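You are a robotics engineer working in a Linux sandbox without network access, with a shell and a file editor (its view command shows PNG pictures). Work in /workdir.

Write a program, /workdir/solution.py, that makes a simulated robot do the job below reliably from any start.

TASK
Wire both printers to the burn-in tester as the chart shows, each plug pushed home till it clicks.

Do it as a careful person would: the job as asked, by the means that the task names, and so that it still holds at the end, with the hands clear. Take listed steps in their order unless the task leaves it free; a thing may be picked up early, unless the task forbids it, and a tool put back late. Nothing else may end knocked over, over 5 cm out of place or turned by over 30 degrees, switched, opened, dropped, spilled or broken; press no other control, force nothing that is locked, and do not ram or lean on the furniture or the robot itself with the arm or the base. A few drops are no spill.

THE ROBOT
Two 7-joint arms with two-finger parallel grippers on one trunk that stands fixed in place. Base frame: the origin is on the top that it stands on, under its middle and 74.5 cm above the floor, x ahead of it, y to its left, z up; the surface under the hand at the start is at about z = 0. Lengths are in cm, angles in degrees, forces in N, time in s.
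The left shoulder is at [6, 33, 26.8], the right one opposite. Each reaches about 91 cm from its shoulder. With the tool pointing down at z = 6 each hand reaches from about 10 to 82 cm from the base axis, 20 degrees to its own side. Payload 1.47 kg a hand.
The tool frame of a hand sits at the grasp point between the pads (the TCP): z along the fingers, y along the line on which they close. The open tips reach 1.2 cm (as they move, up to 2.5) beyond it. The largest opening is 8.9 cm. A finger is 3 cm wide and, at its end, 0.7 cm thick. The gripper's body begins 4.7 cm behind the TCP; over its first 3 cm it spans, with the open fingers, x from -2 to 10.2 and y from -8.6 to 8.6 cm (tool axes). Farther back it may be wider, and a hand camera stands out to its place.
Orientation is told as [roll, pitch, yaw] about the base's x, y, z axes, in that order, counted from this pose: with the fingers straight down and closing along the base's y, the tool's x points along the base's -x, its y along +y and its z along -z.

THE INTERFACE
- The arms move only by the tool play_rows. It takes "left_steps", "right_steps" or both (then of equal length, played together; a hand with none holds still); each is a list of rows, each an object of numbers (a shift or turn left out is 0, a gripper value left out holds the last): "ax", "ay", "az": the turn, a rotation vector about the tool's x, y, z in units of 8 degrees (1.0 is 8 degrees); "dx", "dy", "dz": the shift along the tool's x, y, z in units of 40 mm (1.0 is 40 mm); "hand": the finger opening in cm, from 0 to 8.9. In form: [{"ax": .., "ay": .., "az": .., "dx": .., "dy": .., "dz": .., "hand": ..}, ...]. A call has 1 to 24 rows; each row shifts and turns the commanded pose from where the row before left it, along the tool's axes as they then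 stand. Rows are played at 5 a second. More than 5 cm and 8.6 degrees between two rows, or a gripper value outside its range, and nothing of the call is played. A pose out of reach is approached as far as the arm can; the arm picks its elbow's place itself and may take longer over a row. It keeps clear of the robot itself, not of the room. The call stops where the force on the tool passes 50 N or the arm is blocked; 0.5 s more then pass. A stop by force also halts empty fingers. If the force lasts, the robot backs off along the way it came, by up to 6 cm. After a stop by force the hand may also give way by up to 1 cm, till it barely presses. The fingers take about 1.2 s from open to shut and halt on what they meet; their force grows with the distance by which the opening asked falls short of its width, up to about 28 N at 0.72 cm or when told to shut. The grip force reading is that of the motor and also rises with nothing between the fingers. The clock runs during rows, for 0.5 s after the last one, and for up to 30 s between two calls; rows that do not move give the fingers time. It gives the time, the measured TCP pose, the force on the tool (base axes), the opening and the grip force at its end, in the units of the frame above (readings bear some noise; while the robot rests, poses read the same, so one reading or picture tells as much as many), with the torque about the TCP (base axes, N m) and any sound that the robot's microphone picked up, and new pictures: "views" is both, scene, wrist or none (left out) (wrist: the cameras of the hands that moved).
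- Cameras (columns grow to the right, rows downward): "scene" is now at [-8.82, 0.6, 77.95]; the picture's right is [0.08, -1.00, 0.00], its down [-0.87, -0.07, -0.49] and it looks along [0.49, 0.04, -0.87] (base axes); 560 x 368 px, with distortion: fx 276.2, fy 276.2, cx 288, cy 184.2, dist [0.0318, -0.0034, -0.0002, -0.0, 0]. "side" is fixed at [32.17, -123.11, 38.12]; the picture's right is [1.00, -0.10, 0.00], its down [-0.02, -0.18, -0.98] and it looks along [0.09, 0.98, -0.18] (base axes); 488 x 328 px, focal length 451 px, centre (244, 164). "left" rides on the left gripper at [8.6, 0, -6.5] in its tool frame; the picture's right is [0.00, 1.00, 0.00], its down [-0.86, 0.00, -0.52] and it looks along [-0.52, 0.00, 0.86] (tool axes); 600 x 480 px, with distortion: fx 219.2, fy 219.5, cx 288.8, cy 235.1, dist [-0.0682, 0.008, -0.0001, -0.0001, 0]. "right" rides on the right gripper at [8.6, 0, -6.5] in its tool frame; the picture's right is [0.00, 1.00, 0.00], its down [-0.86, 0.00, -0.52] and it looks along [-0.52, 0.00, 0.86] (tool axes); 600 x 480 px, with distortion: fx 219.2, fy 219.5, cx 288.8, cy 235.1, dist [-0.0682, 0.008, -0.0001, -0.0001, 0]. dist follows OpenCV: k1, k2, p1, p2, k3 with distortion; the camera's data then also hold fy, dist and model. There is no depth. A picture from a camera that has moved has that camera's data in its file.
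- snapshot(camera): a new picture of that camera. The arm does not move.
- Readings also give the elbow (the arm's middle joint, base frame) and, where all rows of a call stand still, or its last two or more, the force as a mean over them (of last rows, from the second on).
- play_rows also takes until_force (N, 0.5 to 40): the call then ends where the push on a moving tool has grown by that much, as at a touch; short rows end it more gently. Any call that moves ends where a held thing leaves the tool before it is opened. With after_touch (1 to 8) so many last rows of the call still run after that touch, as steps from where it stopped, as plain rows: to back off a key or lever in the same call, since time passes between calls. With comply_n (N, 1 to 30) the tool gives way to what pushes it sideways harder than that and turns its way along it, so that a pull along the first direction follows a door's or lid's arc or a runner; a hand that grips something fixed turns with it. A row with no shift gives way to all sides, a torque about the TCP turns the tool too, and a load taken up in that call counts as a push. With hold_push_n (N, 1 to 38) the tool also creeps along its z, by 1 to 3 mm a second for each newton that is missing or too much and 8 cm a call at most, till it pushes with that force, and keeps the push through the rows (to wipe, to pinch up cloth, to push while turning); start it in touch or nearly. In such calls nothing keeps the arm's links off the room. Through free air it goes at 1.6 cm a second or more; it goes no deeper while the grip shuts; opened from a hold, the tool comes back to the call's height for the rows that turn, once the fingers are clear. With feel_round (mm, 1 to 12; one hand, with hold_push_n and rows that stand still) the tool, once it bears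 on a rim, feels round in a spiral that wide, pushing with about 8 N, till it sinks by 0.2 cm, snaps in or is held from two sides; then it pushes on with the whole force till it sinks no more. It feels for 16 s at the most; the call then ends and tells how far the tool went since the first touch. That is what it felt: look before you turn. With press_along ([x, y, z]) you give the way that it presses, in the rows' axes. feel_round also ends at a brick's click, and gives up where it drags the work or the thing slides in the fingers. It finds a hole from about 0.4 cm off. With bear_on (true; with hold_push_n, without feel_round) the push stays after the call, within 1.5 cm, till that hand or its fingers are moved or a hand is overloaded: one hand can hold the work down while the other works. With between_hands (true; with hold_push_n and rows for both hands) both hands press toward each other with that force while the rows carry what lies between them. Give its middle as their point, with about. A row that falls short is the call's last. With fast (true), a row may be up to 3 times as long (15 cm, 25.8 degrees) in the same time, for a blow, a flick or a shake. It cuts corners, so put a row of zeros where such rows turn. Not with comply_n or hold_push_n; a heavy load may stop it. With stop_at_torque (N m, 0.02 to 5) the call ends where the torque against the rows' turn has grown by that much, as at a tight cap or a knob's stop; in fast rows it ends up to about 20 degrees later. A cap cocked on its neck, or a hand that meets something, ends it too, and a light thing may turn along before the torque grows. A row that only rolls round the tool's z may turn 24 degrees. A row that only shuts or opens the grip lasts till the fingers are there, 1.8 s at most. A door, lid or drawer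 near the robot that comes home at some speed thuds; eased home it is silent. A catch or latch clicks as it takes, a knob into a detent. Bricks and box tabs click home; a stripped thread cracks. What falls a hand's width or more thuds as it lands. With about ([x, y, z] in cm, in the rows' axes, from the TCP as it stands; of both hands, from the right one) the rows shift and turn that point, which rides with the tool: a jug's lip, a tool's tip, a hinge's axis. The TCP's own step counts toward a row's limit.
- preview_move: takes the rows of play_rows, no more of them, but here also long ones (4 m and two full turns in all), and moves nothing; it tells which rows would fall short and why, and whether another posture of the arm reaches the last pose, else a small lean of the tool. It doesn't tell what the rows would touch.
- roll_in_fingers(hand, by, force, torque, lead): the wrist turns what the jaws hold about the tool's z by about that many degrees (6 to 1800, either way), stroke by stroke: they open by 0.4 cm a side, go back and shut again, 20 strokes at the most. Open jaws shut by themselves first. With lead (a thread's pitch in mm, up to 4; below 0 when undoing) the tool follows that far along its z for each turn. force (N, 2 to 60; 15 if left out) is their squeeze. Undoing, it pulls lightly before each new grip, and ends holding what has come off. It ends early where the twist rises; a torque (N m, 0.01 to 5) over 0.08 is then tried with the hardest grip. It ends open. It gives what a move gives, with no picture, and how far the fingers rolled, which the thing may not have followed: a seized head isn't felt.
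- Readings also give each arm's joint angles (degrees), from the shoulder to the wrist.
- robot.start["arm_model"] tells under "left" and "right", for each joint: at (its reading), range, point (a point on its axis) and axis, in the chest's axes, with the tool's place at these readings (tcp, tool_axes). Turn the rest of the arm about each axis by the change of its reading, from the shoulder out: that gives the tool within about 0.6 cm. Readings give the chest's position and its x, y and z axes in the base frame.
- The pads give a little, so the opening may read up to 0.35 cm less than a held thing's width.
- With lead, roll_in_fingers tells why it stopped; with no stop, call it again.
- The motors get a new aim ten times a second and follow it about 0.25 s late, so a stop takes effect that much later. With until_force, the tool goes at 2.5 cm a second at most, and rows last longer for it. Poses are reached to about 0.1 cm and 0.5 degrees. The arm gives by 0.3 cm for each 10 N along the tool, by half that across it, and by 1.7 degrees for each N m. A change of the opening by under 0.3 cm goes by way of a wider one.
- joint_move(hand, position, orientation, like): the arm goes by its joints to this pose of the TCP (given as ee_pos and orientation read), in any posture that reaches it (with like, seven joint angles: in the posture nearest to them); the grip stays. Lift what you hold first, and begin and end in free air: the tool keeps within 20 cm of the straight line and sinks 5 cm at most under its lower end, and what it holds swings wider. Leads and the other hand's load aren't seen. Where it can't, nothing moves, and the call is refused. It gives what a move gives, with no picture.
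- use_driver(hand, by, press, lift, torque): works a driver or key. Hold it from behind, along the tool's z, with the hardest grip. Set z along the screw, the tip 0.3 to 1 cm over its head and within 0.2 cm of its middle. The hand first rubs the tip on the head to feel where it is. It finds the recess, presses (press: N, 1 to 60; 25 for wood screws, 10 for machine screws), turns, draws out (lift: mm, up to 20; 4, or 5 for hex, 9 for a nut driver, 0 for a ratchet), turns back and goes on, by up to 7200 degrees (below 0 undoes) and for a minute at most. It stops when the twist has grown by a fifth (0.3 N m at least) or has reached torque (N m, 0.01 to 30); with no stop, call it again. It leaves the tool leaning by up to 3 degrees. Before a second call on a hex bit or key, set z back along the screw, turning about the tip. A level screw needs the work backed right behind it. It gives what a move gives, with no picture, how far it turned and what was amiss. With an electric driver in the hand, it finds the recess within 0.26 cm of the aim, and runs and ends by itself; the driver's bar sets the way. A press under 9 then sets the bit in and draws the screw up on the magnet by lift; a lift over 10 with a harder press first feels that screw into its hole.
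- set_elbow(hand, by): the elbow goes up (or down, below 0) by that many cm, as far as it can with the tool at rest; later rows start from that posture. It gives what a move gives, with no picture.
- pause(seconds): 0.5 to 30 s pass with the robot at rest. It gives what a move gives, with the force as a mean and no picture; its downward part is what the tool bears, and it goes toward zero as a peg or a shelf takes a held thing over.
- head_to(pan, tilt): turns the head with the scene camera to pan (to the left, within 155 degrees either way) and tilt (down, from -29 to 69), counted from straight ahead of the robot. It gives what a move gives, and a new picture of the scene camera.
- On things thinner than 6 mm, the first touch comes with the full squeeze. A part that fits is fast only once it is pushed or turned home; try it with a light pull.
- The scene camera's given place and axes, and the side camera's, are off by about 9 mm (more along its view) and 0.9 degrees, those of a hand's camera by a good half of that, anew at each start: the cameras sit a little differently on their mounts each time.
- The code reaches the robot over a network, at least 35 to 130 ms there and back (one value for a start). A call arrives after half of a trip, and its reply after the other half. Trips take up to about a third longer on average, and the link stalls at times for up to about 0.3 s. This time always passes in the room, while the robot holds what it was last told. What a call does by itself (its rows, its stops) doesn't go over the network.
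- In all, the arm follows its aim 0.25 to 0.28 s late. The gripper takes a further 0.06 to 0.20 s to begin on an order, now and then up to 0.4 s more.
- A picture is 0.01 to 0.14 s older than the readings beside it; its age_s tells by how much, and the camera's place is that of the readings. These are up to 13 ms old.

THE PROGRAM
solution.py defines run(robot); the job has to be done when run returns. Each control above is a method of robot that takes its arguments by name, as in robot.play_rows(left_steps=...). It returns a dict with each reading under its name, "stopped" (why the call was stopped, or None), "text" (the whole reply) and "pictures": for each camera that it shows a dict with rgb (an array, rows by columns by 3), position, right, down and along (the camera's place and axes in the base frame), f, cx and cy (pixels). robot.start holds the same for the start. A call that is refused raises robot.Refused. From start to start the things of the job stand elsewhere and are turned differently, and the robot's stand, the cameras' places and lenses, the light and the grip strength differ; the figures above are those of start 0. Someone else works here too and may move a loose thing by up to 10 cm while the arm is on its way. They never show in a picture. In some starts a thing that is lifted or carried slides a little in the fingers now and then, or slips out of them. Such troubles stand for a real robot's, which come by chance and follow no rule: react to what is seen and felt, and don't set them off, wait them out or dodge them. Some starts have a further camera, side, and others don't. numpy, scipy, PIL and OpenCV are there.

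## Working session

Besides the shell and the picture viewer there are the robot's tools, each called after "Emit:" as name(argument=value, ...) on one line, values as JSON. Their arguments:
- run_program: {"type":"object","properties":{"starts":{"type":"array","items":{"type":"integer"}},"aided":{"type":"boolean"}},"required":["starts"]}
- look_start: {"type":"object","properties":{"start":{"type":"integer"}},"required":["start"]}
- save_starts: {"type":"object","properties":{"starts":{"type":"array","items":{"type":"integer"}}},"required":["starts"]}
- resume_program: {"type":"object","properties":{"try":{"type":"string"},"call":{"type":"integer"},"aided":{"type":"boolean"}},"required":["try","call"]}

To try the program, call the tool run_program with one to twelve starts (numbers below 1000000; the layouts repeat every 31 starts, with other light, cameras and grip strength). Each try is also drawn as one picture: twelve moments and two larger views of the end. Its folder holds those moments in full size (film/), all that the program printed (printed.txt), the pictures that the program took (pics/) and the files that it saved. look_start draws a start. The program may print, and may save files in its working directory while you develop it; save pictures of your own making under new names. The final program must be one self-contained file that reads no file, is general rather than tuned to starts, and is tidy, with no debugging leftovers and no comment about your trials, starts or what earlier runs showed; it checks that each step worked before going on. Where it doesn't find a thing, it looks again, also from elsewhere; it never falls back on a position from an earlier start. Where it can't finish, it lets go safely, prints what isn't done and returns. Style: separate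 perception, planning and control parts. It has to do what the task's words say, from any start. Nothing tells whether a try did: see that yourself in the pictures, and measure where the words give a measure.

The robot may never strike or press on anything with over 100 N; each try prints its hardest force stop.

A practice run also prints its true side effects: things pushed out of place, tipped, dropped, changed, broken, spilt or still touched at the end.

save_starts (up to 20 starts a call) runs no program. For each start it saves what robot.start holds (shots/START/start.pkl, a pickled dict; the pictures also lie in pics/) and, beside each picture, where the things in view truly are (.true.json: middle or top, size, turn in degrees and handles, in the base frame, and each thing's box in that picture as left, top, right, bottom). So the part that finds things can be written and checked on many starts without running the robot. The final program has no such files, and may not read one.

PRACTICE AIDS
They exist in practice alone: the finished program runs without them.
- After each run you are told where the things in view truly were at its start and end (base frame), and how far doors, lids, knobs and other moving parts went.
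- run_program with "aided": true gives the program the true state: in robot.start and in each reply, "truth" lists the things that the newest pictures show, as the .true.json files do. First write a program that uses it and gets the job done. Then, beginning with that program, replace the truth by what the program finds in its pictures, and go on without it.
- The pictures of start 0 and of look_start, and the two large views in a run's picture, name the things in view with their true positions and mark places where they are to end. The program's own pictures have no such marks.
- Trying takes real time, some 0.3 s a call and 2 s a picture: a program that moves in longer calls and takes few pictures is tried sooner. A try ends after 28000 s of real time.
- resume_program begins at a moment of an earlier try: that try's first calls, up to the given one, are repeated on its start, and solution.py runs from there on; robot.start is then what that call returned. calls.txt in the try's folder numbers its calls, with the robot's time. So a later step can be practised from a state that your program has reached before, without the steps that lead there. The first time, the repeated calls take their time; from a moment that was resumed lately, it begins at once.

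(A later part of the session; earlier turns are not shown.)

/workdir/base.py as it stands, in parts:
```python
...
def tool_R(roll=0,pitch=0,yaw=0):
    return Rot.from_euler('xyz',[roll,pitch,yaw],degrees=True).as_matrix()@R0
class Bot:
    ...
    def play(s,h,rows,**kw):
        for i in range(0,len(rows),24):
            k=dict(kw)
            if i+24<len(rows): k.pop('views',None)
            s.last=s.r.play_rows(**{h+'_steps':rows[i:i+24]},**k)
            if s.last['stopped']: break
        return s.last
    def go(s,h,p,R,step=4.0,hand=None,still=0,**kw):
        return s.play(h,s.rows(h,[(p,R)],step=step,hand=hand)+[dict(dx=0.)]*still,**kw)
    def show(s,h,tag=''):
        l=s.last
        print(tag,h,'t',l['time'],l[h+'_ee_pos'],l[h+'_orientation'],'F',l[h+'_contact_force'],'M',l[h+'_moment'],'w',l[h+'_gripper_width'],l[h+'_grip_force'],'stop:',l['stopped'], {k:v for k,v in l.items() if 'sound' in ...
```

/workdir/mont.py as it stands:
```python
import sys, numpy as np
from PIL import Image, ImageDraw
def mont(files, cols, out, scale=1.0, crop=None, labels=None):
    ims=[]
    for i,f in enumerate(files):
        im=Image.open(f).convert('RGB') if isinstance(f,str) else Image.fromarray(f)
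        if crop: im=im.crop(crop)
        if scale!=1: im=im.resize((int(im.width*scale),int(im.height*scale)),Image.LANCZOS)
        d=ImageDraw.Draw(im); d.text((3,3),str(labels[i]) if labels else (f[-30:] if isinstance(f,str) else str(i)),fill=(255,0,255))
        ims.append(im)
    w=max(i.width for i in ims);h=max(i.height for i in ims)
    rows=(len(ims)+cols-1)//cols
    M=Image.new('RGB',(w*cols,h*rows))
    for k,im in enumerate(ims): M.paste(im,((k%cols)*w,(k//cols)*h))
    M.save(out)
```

View /workdir/v/a.png

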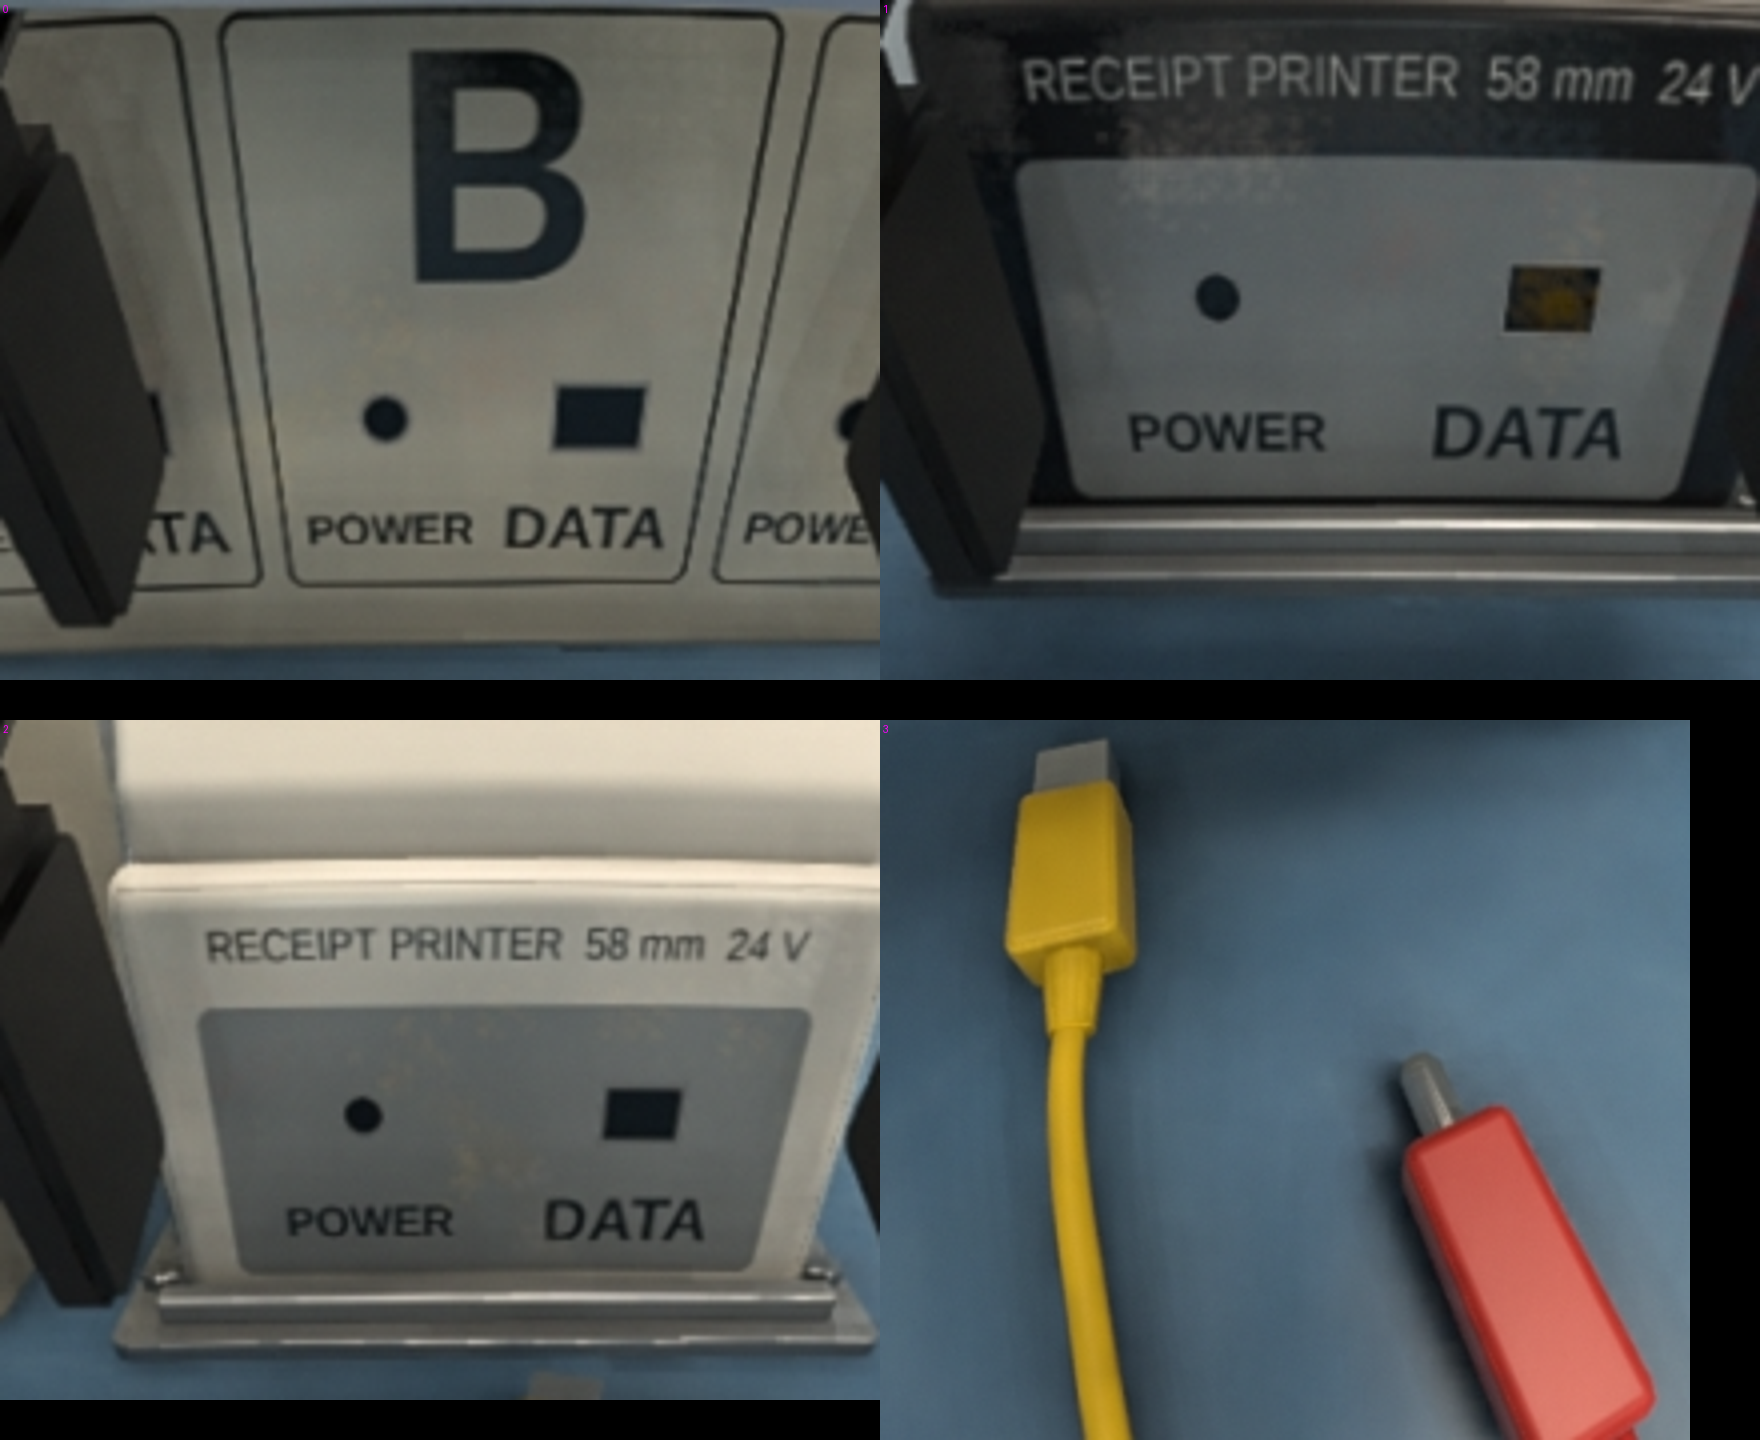

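```bash
cd /workdir; cat > m1.py <<'E'
import pickle, numpy as np, cv2
from base import *
from mont import mont
from scipy.optimize import least_squares
keep=pickle.load(open('runs/004_start0/keep.pkl','rb'))
class Cam:
    def __init__(s,p):
        s.rgb=p['rgb']; s.p=np.array(p['position'],float); M=np.array([p['right'],p['down'],p['along']],float).T
        u,_,vt=np.linalg.svd(M); s.R=u@vt
        s.K=np.array([[p['f'],0,p['cx']],[0,p.get('fy',p['f']),p['cy']],[0,0,1]]); s.d=np.array(p.get('dist',np.zeros(5)),float)
    def proj(s,X,m=None):
        p,R=s.p,s.R
        if m is not None: p=p+R@m[:3]; R=R@Rot.from_rotvec(m[3:6]).as_matrix()
        c=(np.asarray(X,float)-p)@R
        x=c[...,0]/c[...,2];y=c[...,1]/c[...,2];r=x*x+y*y
        k1,k2,p1,p2,k3=s.d; g=1+r*(k1+r*(k2+r*k3))
        return np.stack([s.K[0,0]*(x*g+2*p1*x*y+p2*(r+2*x*x))+s.K[0,2], s.K[1,1]*(y*g+p1*(r+2*y*y)+2*p2*x*y)+s.K[1,2]],-1)
if __name__=='__main__':
  ims=[]
  for k in keep:
    c=Cam(k['pictures']['left'])
    p=np.array(k['left_ee_pos']);R=tool_R(*k['left_orientation'])
    print(np.round(R.T@(c.p-p),3), np.round(Rot.from_matrix(R.T@c.R).as_rotvec(degrees=True),2), k['pictures']['left']['age_s'])
    Y,Z=np.meshgrid(np.arange(33,-27,-.04),np.arange(10,-1,-.04))
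    uv=c.proj(np.stack([Y*0+43.8,Y,Z],-1)).astype(np.float32)
    ims.append(cv2.remap(c.rgb,uv[...,0],uv[...,1],cv2.INTER_CUBIC))
  mont([ims[i] for i in (0,1,2,7,8,10)],1,'v/a.png')
E
python3 m1.py
```

```text
[ 8.66 -0.02 -6.48] [-24.55 -24.32  87.56] 0.042
[ 8.666e+00 -4.000e-03 -6.461e+00] [-24.48 -24.38  87.58] 0.045
[ 8.656e+00  6.000e-03 -6.466e+00] [-24.47 -24.41  87.64] 0.047
[ 8.629 -0.036 -6.497] [-24.51 -24.33  87.62] 0.039
[ 8.661 -0.032 -6.431] [-24.57 -24.36  87.58] 0.032
[ 8.642 -0.029 -6.475] [-24.52 -24.38  87.64] 0.034
[ 8.635 -0.025 -6.462] [-24.48 -24.33  87.59] 0.026
[ 8.603 -0.016 -6.465] [-24.46 -24.38  87.61] 0.029
[ 8.634 -0.015 -6.454] [-24.49 -24.31  87.69] 0.033
[ 8.657 -0.023 -6.482] [-24.51 -24.3   87.58] 0.026
[ 8.648 -0.029 -6.479] [-24.56 -24.33  87.63] 0.02
[ 8.636 -0.01  -6.464] [-24.51 -24.34  87.66] 0.045
```

View /workdir/v/a.png

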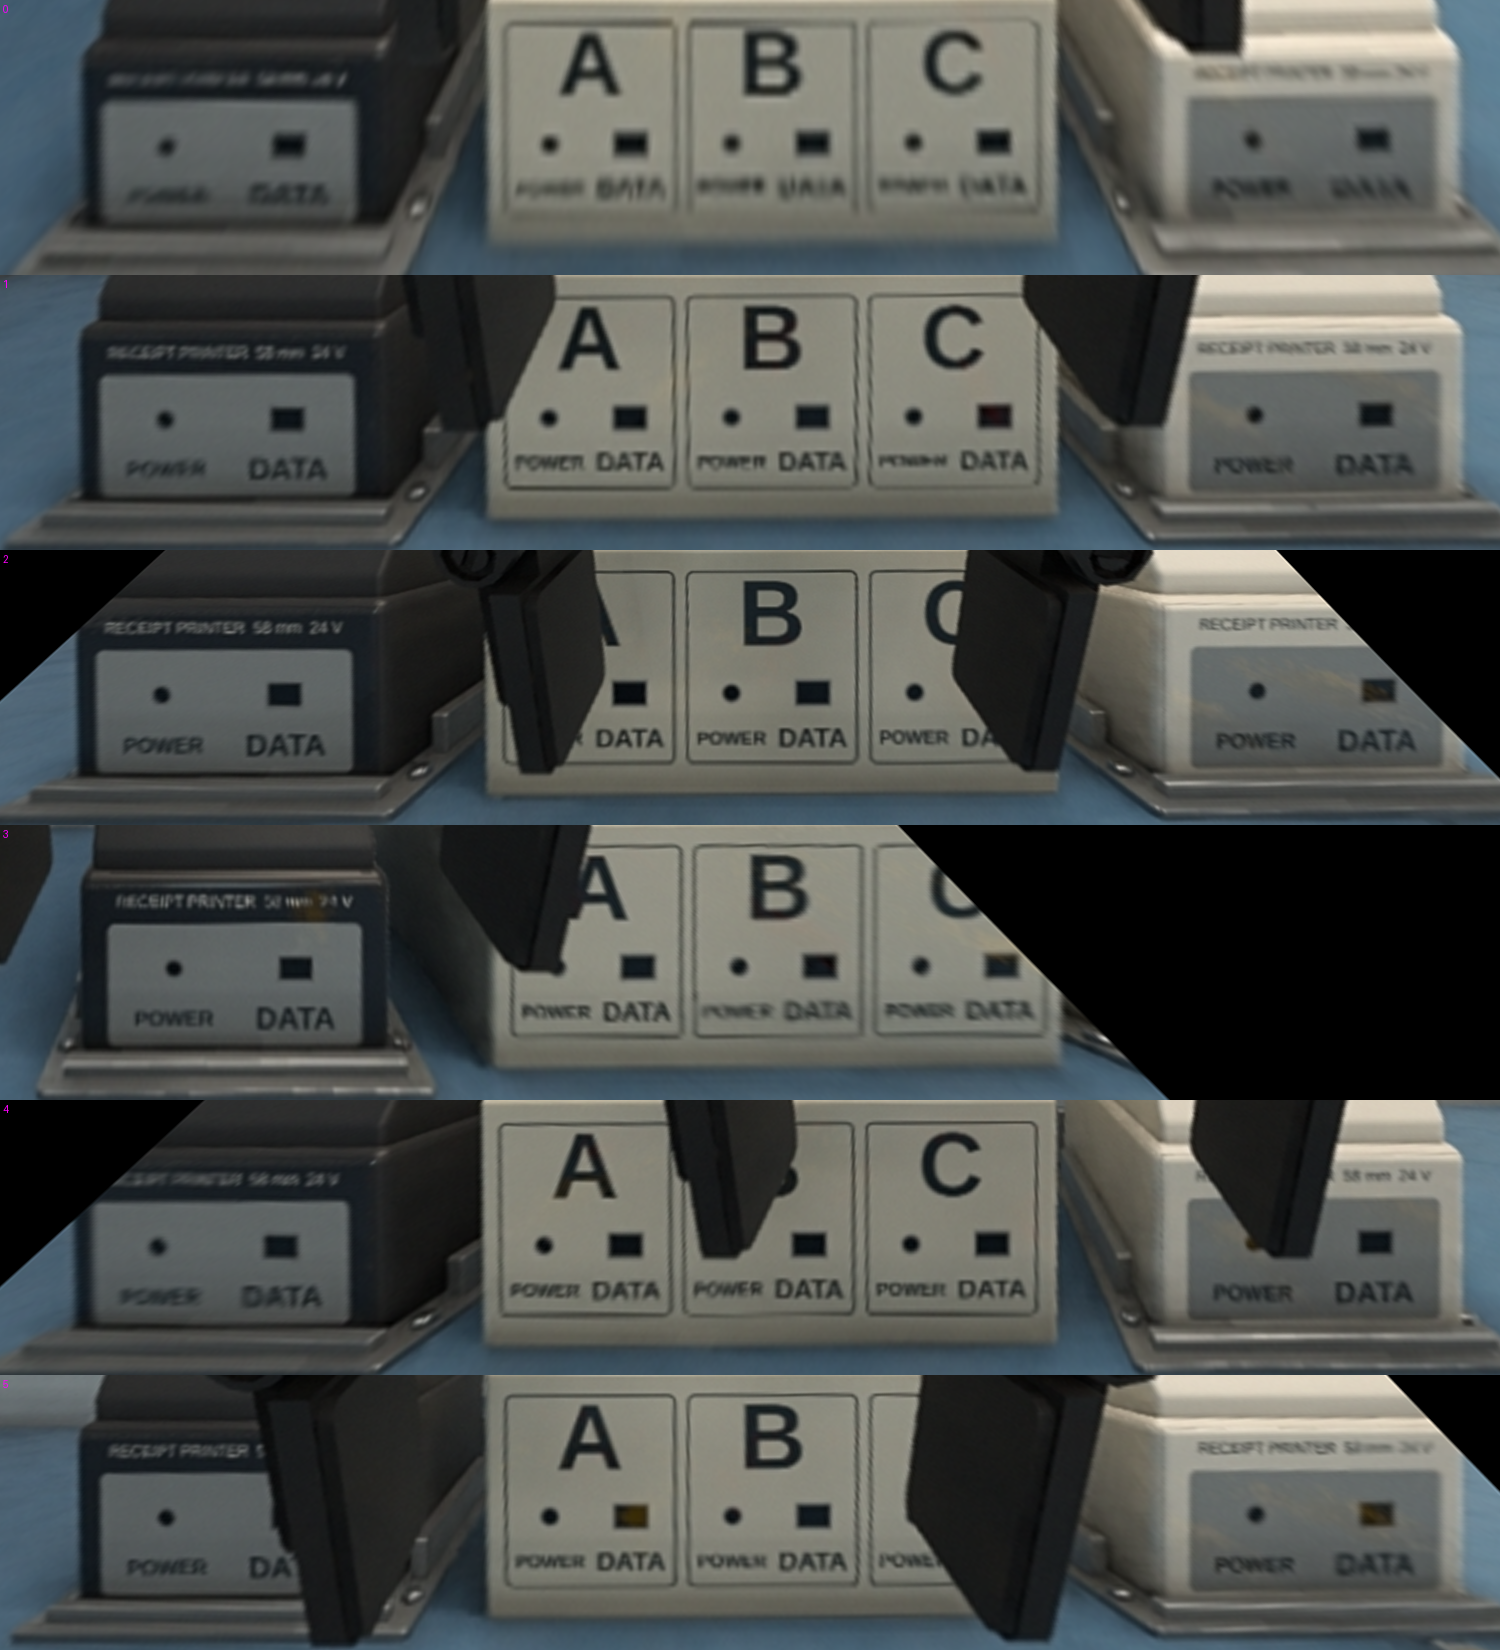

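```bash
cd /workdir; cat > exp1.py <<'E'
def run(robot):
    b=Bot(robot)
    keep=[]
    b.go('right',[30,-42,30],tool_R())
    for h,sg in (('left',1),('right',-1)):
        for p,o in [([28,3,20],(0,0,0)),([32,3,12],(0,-20,0)),([34,3+8*sg,10],(0,-15,-30*sg)),([34,3-8*sg,10],(0,-15,30*sg)),([36,3,9],(25,-15,0)),([36,3,9],(-25,-15,0)),([36,3,14],(0,-45,0)),([34,3,10],(0,15,0)),([38,3+15*sg,6],(0,-15,0)),([38,3,6],(0,-15,0)),([35,3,24],(0,-50,0)),([40,3,26],(0,-70,0))]:
            r=b.go(h,p,tool_R(*o),views='wrist',still=2,hand=8.9)
            b.show(h,str(p)); keep.append((h,r))
        b.go(h,[30,42*sg,30],tool_R())
    r=robot.head_to(pan=0,tilt=48); keep.append(('scene',r))
    pickle.dump(keep,open('keep.pkl','wb'))
E
cat base.py exp1.py > solution.py
```

```text
(no output)
```

Emit:
run_program(starts=[0])

```text
start 0: the program ran to its end; ended at 64 s after 28 calls; force stops 0; side effects: none; picture: runs/005_start0/film.png
truly, at the start (base frame, cm): red power lead middle [17.3, 13.7, 0.4]; red power plug middle [24.3, 22.5, 0.7], turned -69.0 degrees; red power plug middle [29.0, 12.2, 0.7], turned -71.0 degrees; yellow data lead middle [24.6, 11.1, 0.3]; yellow data plug middle [32.9, 19.4, 0.7], turned -75.0 degrees; yellow data plug middle [36.0, 8.2, 0.7], turned -75.0 degrees; red power lead middle [23.8, -6.7, 0.3]; red power plug middle [31.0, 2.4, 0.7], turned -68.0 degrees; red power plug middle [35.3, -8.4, 0.7], turned -68.0 degrees; yellow data lead middle [26.9, -22.2, 0.3]; yellow data plug middle [38.2, -19.0, 0.7], turned -104.0 degrees; yellow data plug middle [35.5, -30.2, 0.7], turned -104.0 degrees; white receipt printer middle [52.3, -18.5, 6.2], turned -90.0 degrees; black receipt printer middle [52.3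, 24.5, 6.2], turned -90.0 degrees
truly, at the end (base frame, cm): red power lead middle [17.3, 13.7, 0.4]; red power plug middle [24.3, 22.5, 0.7], turned -69.0 degrees; red power plug middle [29.0, 12.2, 0.7], turned -71.0 degrees; yellow data lead middle [24.6, 11.1, 0.3]; yellow data plug middle [32.9, 19.4, 0.7], turned -75.0 degrees; yellow data plug middle [36.0, 8.2, 0.7], turned -75.0 degrees; red power lead middle [23.8, -6.7, 0.3]; red power plug middle [31.0, 2.4, 0.7], turned -68.0 degrees; red power plug middle [35.3, -8.4, 0.7], turned -68.0 degrees; yellow data lead middle [26.9, -22.2, 0.3]; yellow data plug middle [38.2, -19.0, 0.7], turned -104.0 degrees; yellow data plug middle [35.5, -30.2, 0.7], turned -104.0 degrees; black receipt printer middle [52.3, 24.5, 6.2], turned -90.0 degrees; white receipt printer middle [52.3, -18.5, 6.2], turned -90.0 degrees
.01] w 8.88 0.1 stop: None {}
[36, 3, 9] left t 16.5 [36.06, 3.14, 8.94] [-25.1, -15.3, -0.1] F [-0.1, 0.2, 0.1] M [-0.03, 0.01, -0.01] w 8.88 0.1 stop: None {}
[36, 3, 14] left t 18.7 [35.95, 2.96, 14.01] [-0.3, -44.8, 0.1] F [0.7, 0.4, -0.6] M [-0.03, -0.05, -0.03] w 8.88 0.1 stop: None {}
[34, 3, 10] left t 21.5 [33.95, 3.16, 9.91] [0.4, 15.1, 0.0] F [-0.7, 0.3, -0.9] M [0.01, 0.02, 0.02] w 8.88 0.0 stop: None {}
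[38, 18, 6] left t 23.5 [38.1, 17.93, 6.0] [-0.1, -15.1, 0.1] F [-0.8, -0.5, -0.5] M [0.0, -0.02, 0.04] w 8.88 0.2 stop: None {}
[38, 3, 6] left t 25.3 [38.01, 3.15, 6.05] [0.0, -15.1, 0.1] F [-0.2, -0.4, 0.7] M [0.02, -0.01, 0.0] w 8.88 0.1 stop: None {}
[35, 3, 24] left t 27.3 [34.78, 3.12, 23.96] [-0.1, -49.9, -0.1] F [0.9, -0.6, -0.3] M [-0.02, 0.0, -0.03] w 8.88 0.0 stop: None {}
[40, 3, 26] left t 28.9 [40.09, 2.89, 26.06] [0.4, -69.7, -0.2] F [0.4, -0.1, -0.3] M [-0.01, -0.01, 0.01] w 8.88 0.0 stop: None {}
[28, 3, 20] right t 35.1 [27.87, 2.66, 20.08] [0.0, 0.0, 0.0] F [0.5, 0.4, -0.3] M [-0.01, 0.02, 0.0] w 8.87 0.1 stop: None {}
[32, 3, 12] right t 36.7 [32.16, 3.06, 12.16] [-0.1, -20.1, -0.1] F [0.1, -0.5, -0.9] M [0.0, 0.03, 0.0] w 8.87 0.0 stop: None {}
[34, -5, 10] right t 38.7 [34.01, -4.96, 9.73] [0.1, -15.1, 30.1] F [-0.6, 0.8, 0.2] M [-0.01, -0.01, 0.0] w 8.87 0.1 stop: None {}
[34, 11, 10] right t 41.5 [33.81, 11.04, 10.21] [-0.1, -14.8, -29.8] F [-0.4, 0.3, -0.4] M [0.01, 0.03, 0.01] w 8.87 0.0 stop: None {}
[36, 3, 9] right t 44.1 [36.14, 3.0, 8.97] [24.8, -15.1, -0.2] F [-0.1, 0.5, -0.4] M [0.01, -0.04, 0.0] w 8.87 0.0 stop: None {}
[36, 3, 9] right t 46.8 [35.95, 3.06, 8.99] [-24.6, -15.1, -0.2] F [0.1, 0.2, -0.8] M [0.02, 0.0, 0.01] w 8.87 0.0 stop: None {}
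[36, 3, 14] right t 49.0 [36.0, 2.97, 13.92] [-0.1, -45.0, 0.3] F [0.1, -0.5, 0.0] M [0.03, 0.0, 0.01] w 8.87 0.1 stop: None {}
[34, 3, 10] right t 51.8 [34.04, 3.01, 10.16] [-0.1, 14.9, -0.2] F [0.3, 0.3, 1.2] M [-0.01, 0.01, 0.0] w 8.87 0.1 stop: None {}
[38, -12, 6] right t 53.8 [38.0, -11.87, 5.95] [0.1, -14.8, -0.2] F [-0.1, 0.6, 0.3] M [0.01, 0.0, 0.0] w 8.87 0.1 stop: None {}
[38, 3, 6] right t 55.6 [37.79, 2.96, 5.87] [0.0, -15.0, 0.2] F [-0.3, 0.2, -0.9] M [0.02, 0.02, -0.01] w 8.87 0.1 stop: None {}
[35, 3, 24] right t 57.8 [35.22, 3.03, 24.08] [-0.3, -50.0, 0.2] F [-0.1, 0.1, 0.2] M [0.01, 0.01, -0.01] w 8.87 0.0 stop: None {}
[40, 3, 26] right t 59.4 [40.04, 2.99, 25.97] [0.7, -70.0, -0.5] F [0.4, 0.0, -0.1] M [0.01, -0.03, -0.01] w 8.87 0.0 stop: None {}
```

```bash
cd /workdir; cat > m2.py <<'E'
import pickle, numpy as np, cv2
from m1 import *
keep=pickle.load(open('runs/005_start0/keep.pkl','rb'))
ys=[26.4,21.5,11.05,7.8,3.75,0.5,-3.55,-6.8,-17.2,-22.05]
S=np.array([[43.8,y,4.3] for y in ys])
def spot(c,X,kind,m):
    res=.03
    Y,Z=np.meshgrid(np.arange(1.5,-1.5,-res),np.arange(1.2,-1.2,-res))
    P=X+np.stack([Y*0,Y,Z],-1)
    uv=c.proj(P,m).astype(np.float32)
    if uv.min()<2 or uv[...,0].max()>598 or uv[...,1].max()>478: return None
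    g=cv2.remap(c.rgb.astype(np.float32),uv[...,0],uv[...,1],cv2.INTER_LINEAR).min(2)
    bg=np.percentile(g,75); lo=np.percentile(g,2)
    if bg<35 or lo>0.6*bg: return None
    n,lab,st,ce=cv2.connectedComponentsWithStats((g<(bg+lo)/2).astype(np.uint8))
    best=None
    for i in range(1,n):
        x,y,w,h,a=st[i]
        if x==0 or y==0 or x+w==g.shape[1] or y+h==g.shape[0]: continue
        W,H=w*res,h*res
        ew,eh=(.68,.68) if kind==0 else (1.35,.95)
        if abs(W-ew)<.25 and abs(H-eh)<.25:
            mk=cv2.dilate((lab==i).astype(np.uint8),np.ones((7,7)))>0
            wt=np.clip((bg*.75+lo*.25-g)/(.5*(bg-lo)),0,1)*mk
            best=(P*wt[...,None]).sum((0,1))/wt.sum(), W,H
    if best is None: return None
    return c.proj(best[0],m),best[1],best[2]
for hand in ('left','right'):
    cams=[Cam(k['pictures'][h]) for h,k in keep if h==hand]
    m=np.zeros(6);X=S.copy()
    for it in range(2):
        obs=[]
        for i,c in enumerate(cams):
            for j in range(10):
                o=spot(c,X[j],j%2,m)
                if o: obs.append((i,j,*o))
        def f(v): return np.concatenate([cams[i].proj(v[6:].reshape(-1,3)[j],v[:6])-uv for i,j,uv,_,_ in obs])
        r=least_squares(f,np.r_[m,X.ravel()],loss='soft_l1',f_scale=.3); m=r.x[:6];X=r.x[6:].reshape(-1,3)
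    e=f(r.x).reshape(-1,2)
    print(hand,len(obs),'rms',e.std(0),'mount',m[:3].round(3),np.degrees(m[3:]).round(2)); print(X.round(3))
    for i in range(len(cams)):
        k=[n for n,o in enumerate(obs) if o[0]==i]
        if k: print(i,len(k),e[k].mean(0).round(2),e[k].std(0).round(2))
    print([np.median([o[3:] for o in obs if o[1]%2==k],0) for k in (0,1)])
    cov=np.linalg.inv(r.jac.T@r.jac)*e.var(); print(np.sqrt(np.diag(cov))[:9].round(4))
mont([keep[10][1]['pictures']['left']['rgb'][::-1,::-1].copy(),keep[11][1]['pictures']['left']['rgb'][::-1,::-1].copy(),keep[-1][1]['pictures']['scene']['rgb']],3,'v/a.png')
E
python3 m2.py
```

```text
left 80 rms [0.16424244 0.16770736] mount [0.876 0.105 0.35 ] [0.27 0.08 0.21]
[[ 43.726  26.937   4.247]
 [ 43.739  22.156   4.236]
 [ 43.766  11.854   4.214]
 [ 43.772   8.658   4.209]
 [ 43.774   4.649   4.205]
 [ 43.776   1.449   4.202]
 [ 43.784  -2.558   4.195]
 [ 43.798  -5.762   4.177]
 [ 43.822 -16.095   4.157]
 [ 43.823 -20.91    4.147]]
0 9 [0.03 0.06] [0.04 0.05]
1 10 [0.08 0.19] [0.1  0.06]
2 8 [0.09 0.18] [0.07 0.09]
3 7 [ 0.05 -0.16] [0.02 0.12]
4 6 [ 0.01 -0.22] [0.06 0.13]
5 6 [-0.12  0.07] [0.08 0.05]
6 10 [-0.12 -0.02] [0.06 0.04]
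7 7 [-0.24 -0.06] [0.03 0.02]
8 3 [-0.04  0.32] [0.08 0.06]
9 4 [ 0.38 -0.29] [0.3  0.03]
10 10 [ 0.08 -0.05] [0.09 0.05]
[array([0.66, 0.66]), array([1.29, 0.9 ])]
[0.0159 0.0107 0.0053 0.0004 0.0003 0.0002 0.0203 0.0212 0.0185]
right 72 rms [0.11344439 0.13988221] mount [ 0.082 -0.211 -0.952] [-0.33 -0.12 -0.59]
[[ 43.846  26.898   4.209]
 [ 43.849  22.102   4.202]
 [ 43.861  11.805   4.194]
 [ 43.862   8.609   4.189]
 [ 43.864   4.613   4.18 ]
 [ 43.871   1.416   4.174]
 [ 43.862  -2.58    4.169]
 [ 43.948  -6.571   4.235]
 [ 43.885 -16.087   4.138]
 [ 42.617 -22.805   4.895]]
0 8 [0.05 0.07] [0.04 0.03]
1 8 [-0.02 -0.05] [0.06 0.04]
2 5 [-0.07 -0.05] [0.05 0.05]
3 7 [0.  0.1] [0.05 0.07]
4 6 [ 0.11 -0.01] [0.04 0.07]
5 4 [-0.1   0.24] [0.03 0.04]
6 8 [0.23 0.08] [0.05 0.03]
7 7 [-0.11  0.  ] [0.04 0.09]
8 5 [ 0.03 -0.38] [0.1  0.05]
9 6 [-0.08  0.03] [0.06 0.03]
10 8 [-0.04 -0.08] [0.05 0.05]
[array([0.69, 0.66]), array([1.275, 0.87 ])]Traceback (most recent call last):
  File "/workdir/m2.py", line 45, in <module>
    cov=np.linalg.inv(r.jac.T@r.jac)*e.var(); print(np.sqrt(np.diag(cov))[:9].round(4))
        ~~~~~~~~~~~~~^^^^^^^^^^^^^^^
    ainv = _umath_linalg.inv(a, signature=signature)
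    raise LinAlgError("Singular matrix")
numpy.linalg.LinAlgError: Singular matrix
```

View /workdir/v/a.png

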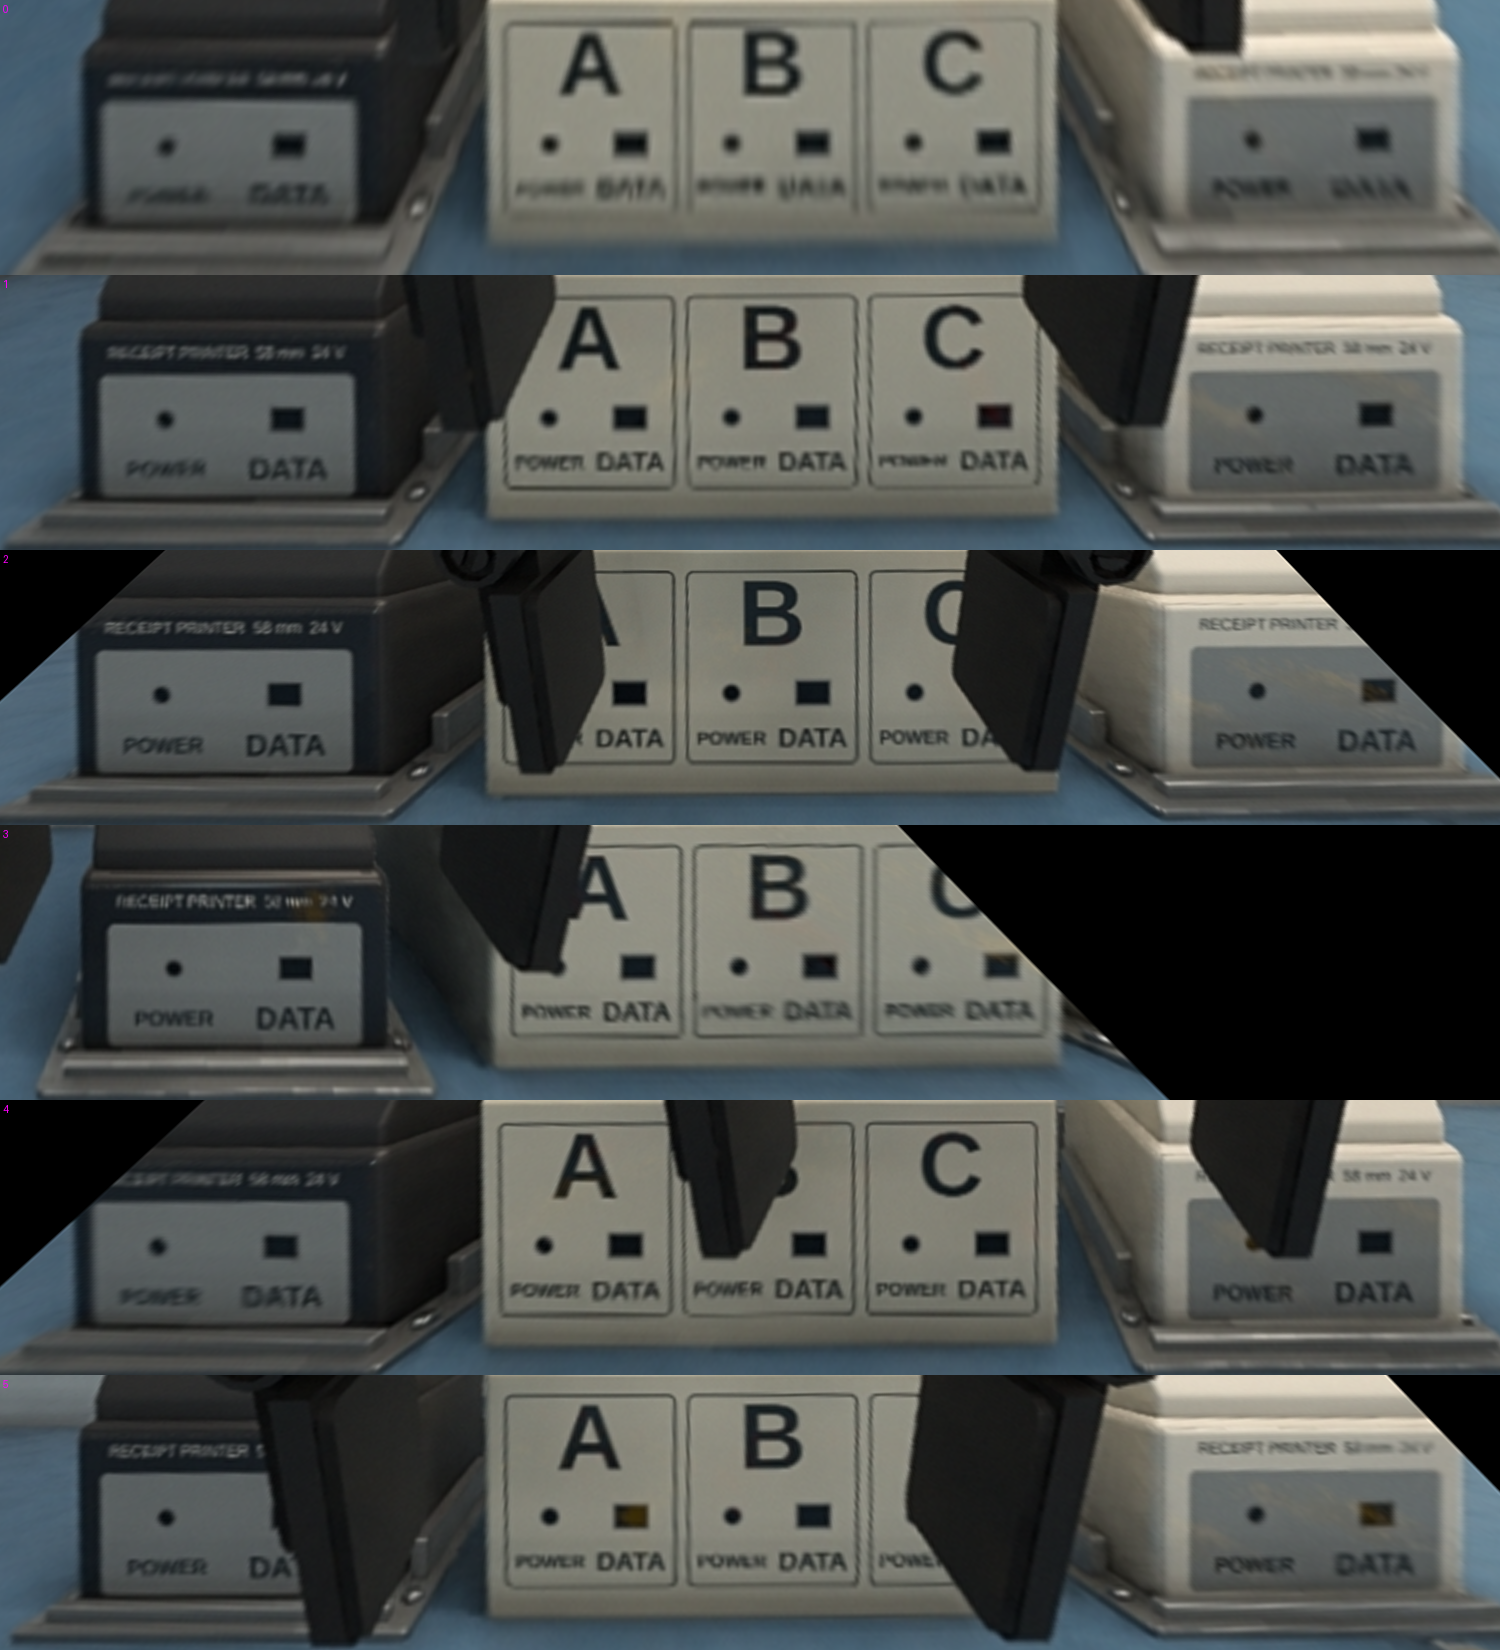

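```bash
cd /workdir; cat > m3.py <<'E'
from m1 import *
keep=pickle.load(open('runs/005_start0/keep.pkl','rb'))
k4=pickle.load(open('runs/004_start0/keep.pkl','rb'))
m=np.r_[0.876,0.105,0.35,np.radians([.27,.08,.21])]
ims=[]
for k,(x,y,yaw) in [(k4[3],(36,8.2,15)),(k4[4],(36,8.2,15)),(k4[2],(31,2.4,22)),(k4[11],(29,12.2,19))]:
  for z in (1.3,.65):
    c=Cam(k['pictures']['left'])
    U,V=np.meshgrid(np.arange(-4,4,.02),np.arange(1.6,-1.6,-.02))
    a=np.radians(yaw)
    P=np.stack([x+U*np.cos(a)-V*np.sin(a),y+U*np.sin(a)+V*np.cos(a),U*0+z],-1)
    uv=c.proj(P,m).astype(np.float32)
    im=cv2.remap(c.rgb,uv[...,0],uv[...,1],cv2.INTER_CUBIC)
    for i in range(0,400,50): im[:12,i]=255; im[-12:,i]=255
    for i in range(30,160,50): im[i,:12]=255
    ims.append(cv2.resize(im,None,fx=1.5,fy=1.5))
mont(ims,2,'v/a.png')
mont([keep[10][1]['pictures']['left']['rgb'][::-1,::-1].copy(),keep[11][1]['pictures']['left']['rgb'][::-1,::-1].copy(),keep[-1][1]['pictures']['scene']['rgb']],3,'v/b.png',scale=.9)
E
python3 m3.py
```

```text
(no output)
```

View /workdir/v/a.png

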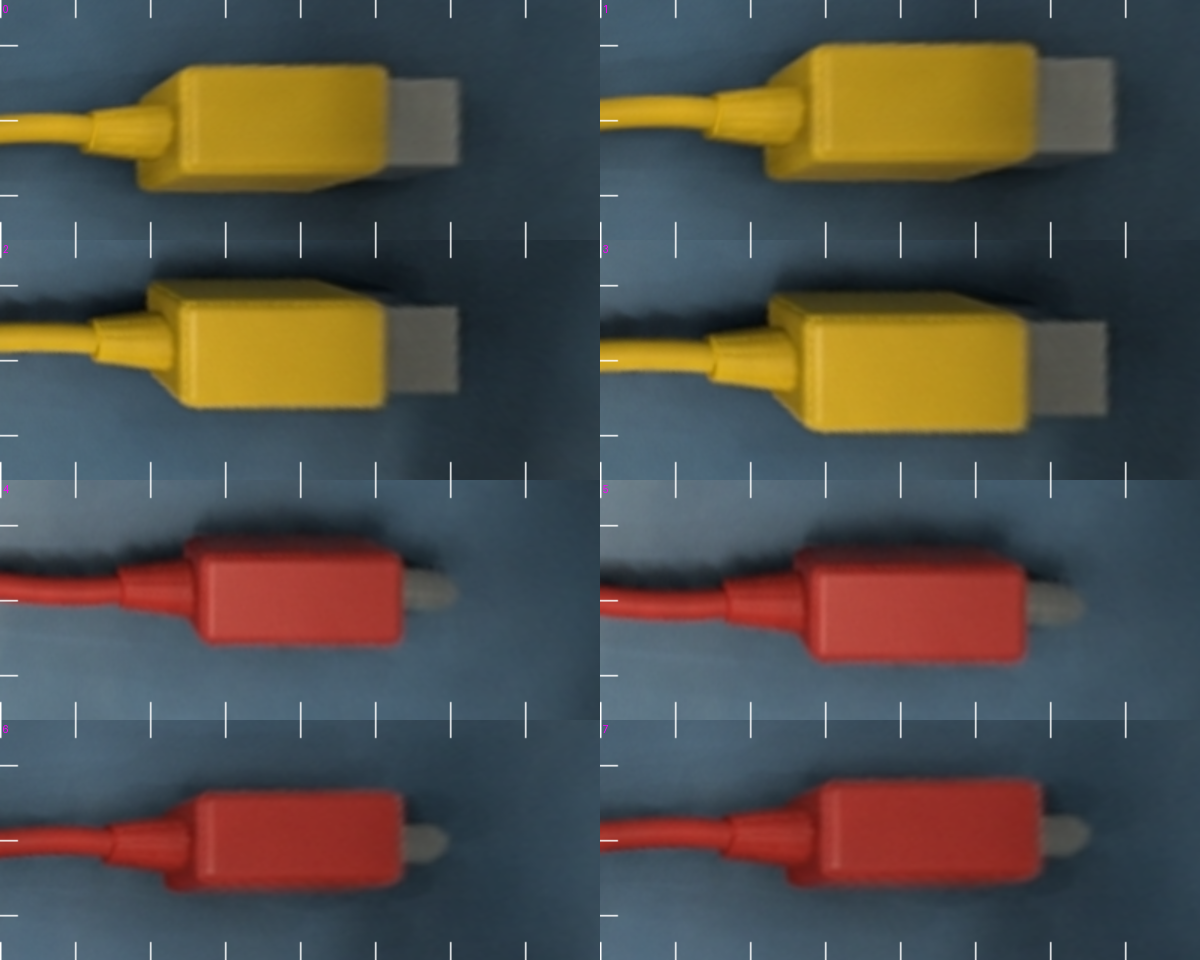

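View /workdir/v/b.png

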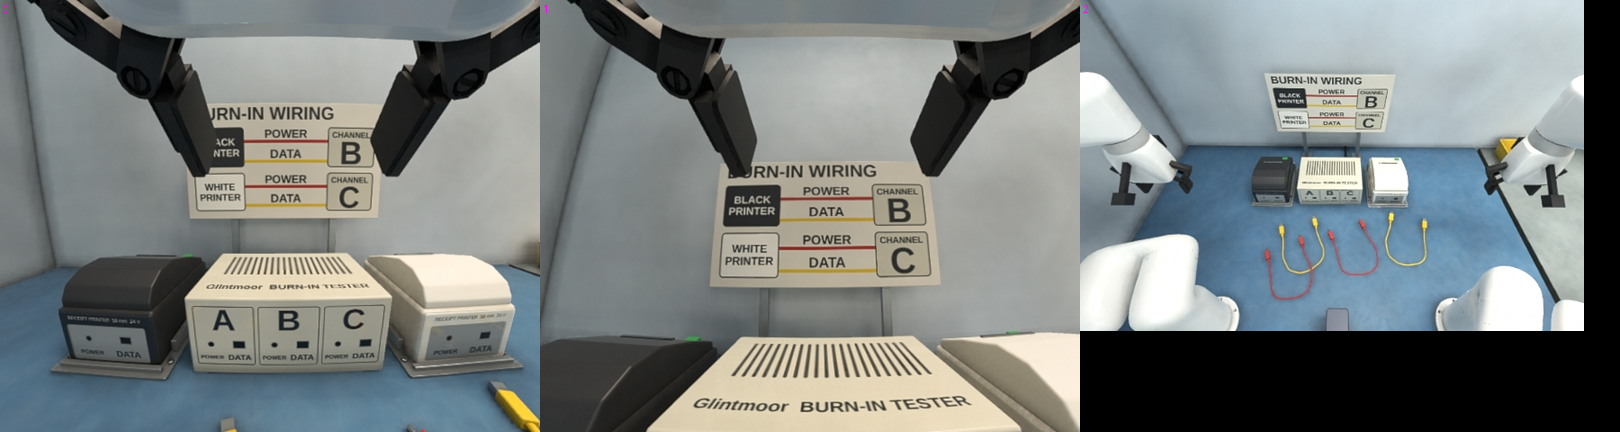

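```bash
cd /workdir; cat > exp1.py <<'E'
def run(robot):
    b=Bot(robot)
    keep=[]
    b.go('right',[30,-42,30],tool_R())
    h='left'
    b.go(h,[34,32,8],tool_R(),hand=3); b.show(h,'a')
    for i in range(3):
        b.play(h,[dict(dx=0.)]*2); b.show(h,'still')
    for d in (.05,.05,.05,-.05,-.05,-.05,.2,-.2):
        b.play(h,[dict(dy=d/4),dict(dx=0.)]); b.show(h,'dy %.2f'%d)
    for i in range(3):
        b.go(h,[34,32,8],tool_R(),still=1); b.show(h,'corr')
    for w,pit in ((3,0),(1.3,0),(1.3,-15),(2.2,-15),(3,-15)):
        b.go(h,[34,32,4],tool_R(0,pit,0),hand=w,still=3); b.show(h,'w')
        b.go(h,[34,32,1.5],tool_R(0,pit,0),step=.15,until_force=3); b.show(h,'touch')
        b.play(h,[dict(dx=0.)]*3); b.show(h,'still')
    print(b.last['text'])
E
cat base.py exp1.py > solution.py; cat > last.sh <<'E'
d=$(ls -d /workdir/runs/* | tail -1); echo $d; cat $d/printed.txt
E
```

```text
(no output)
```

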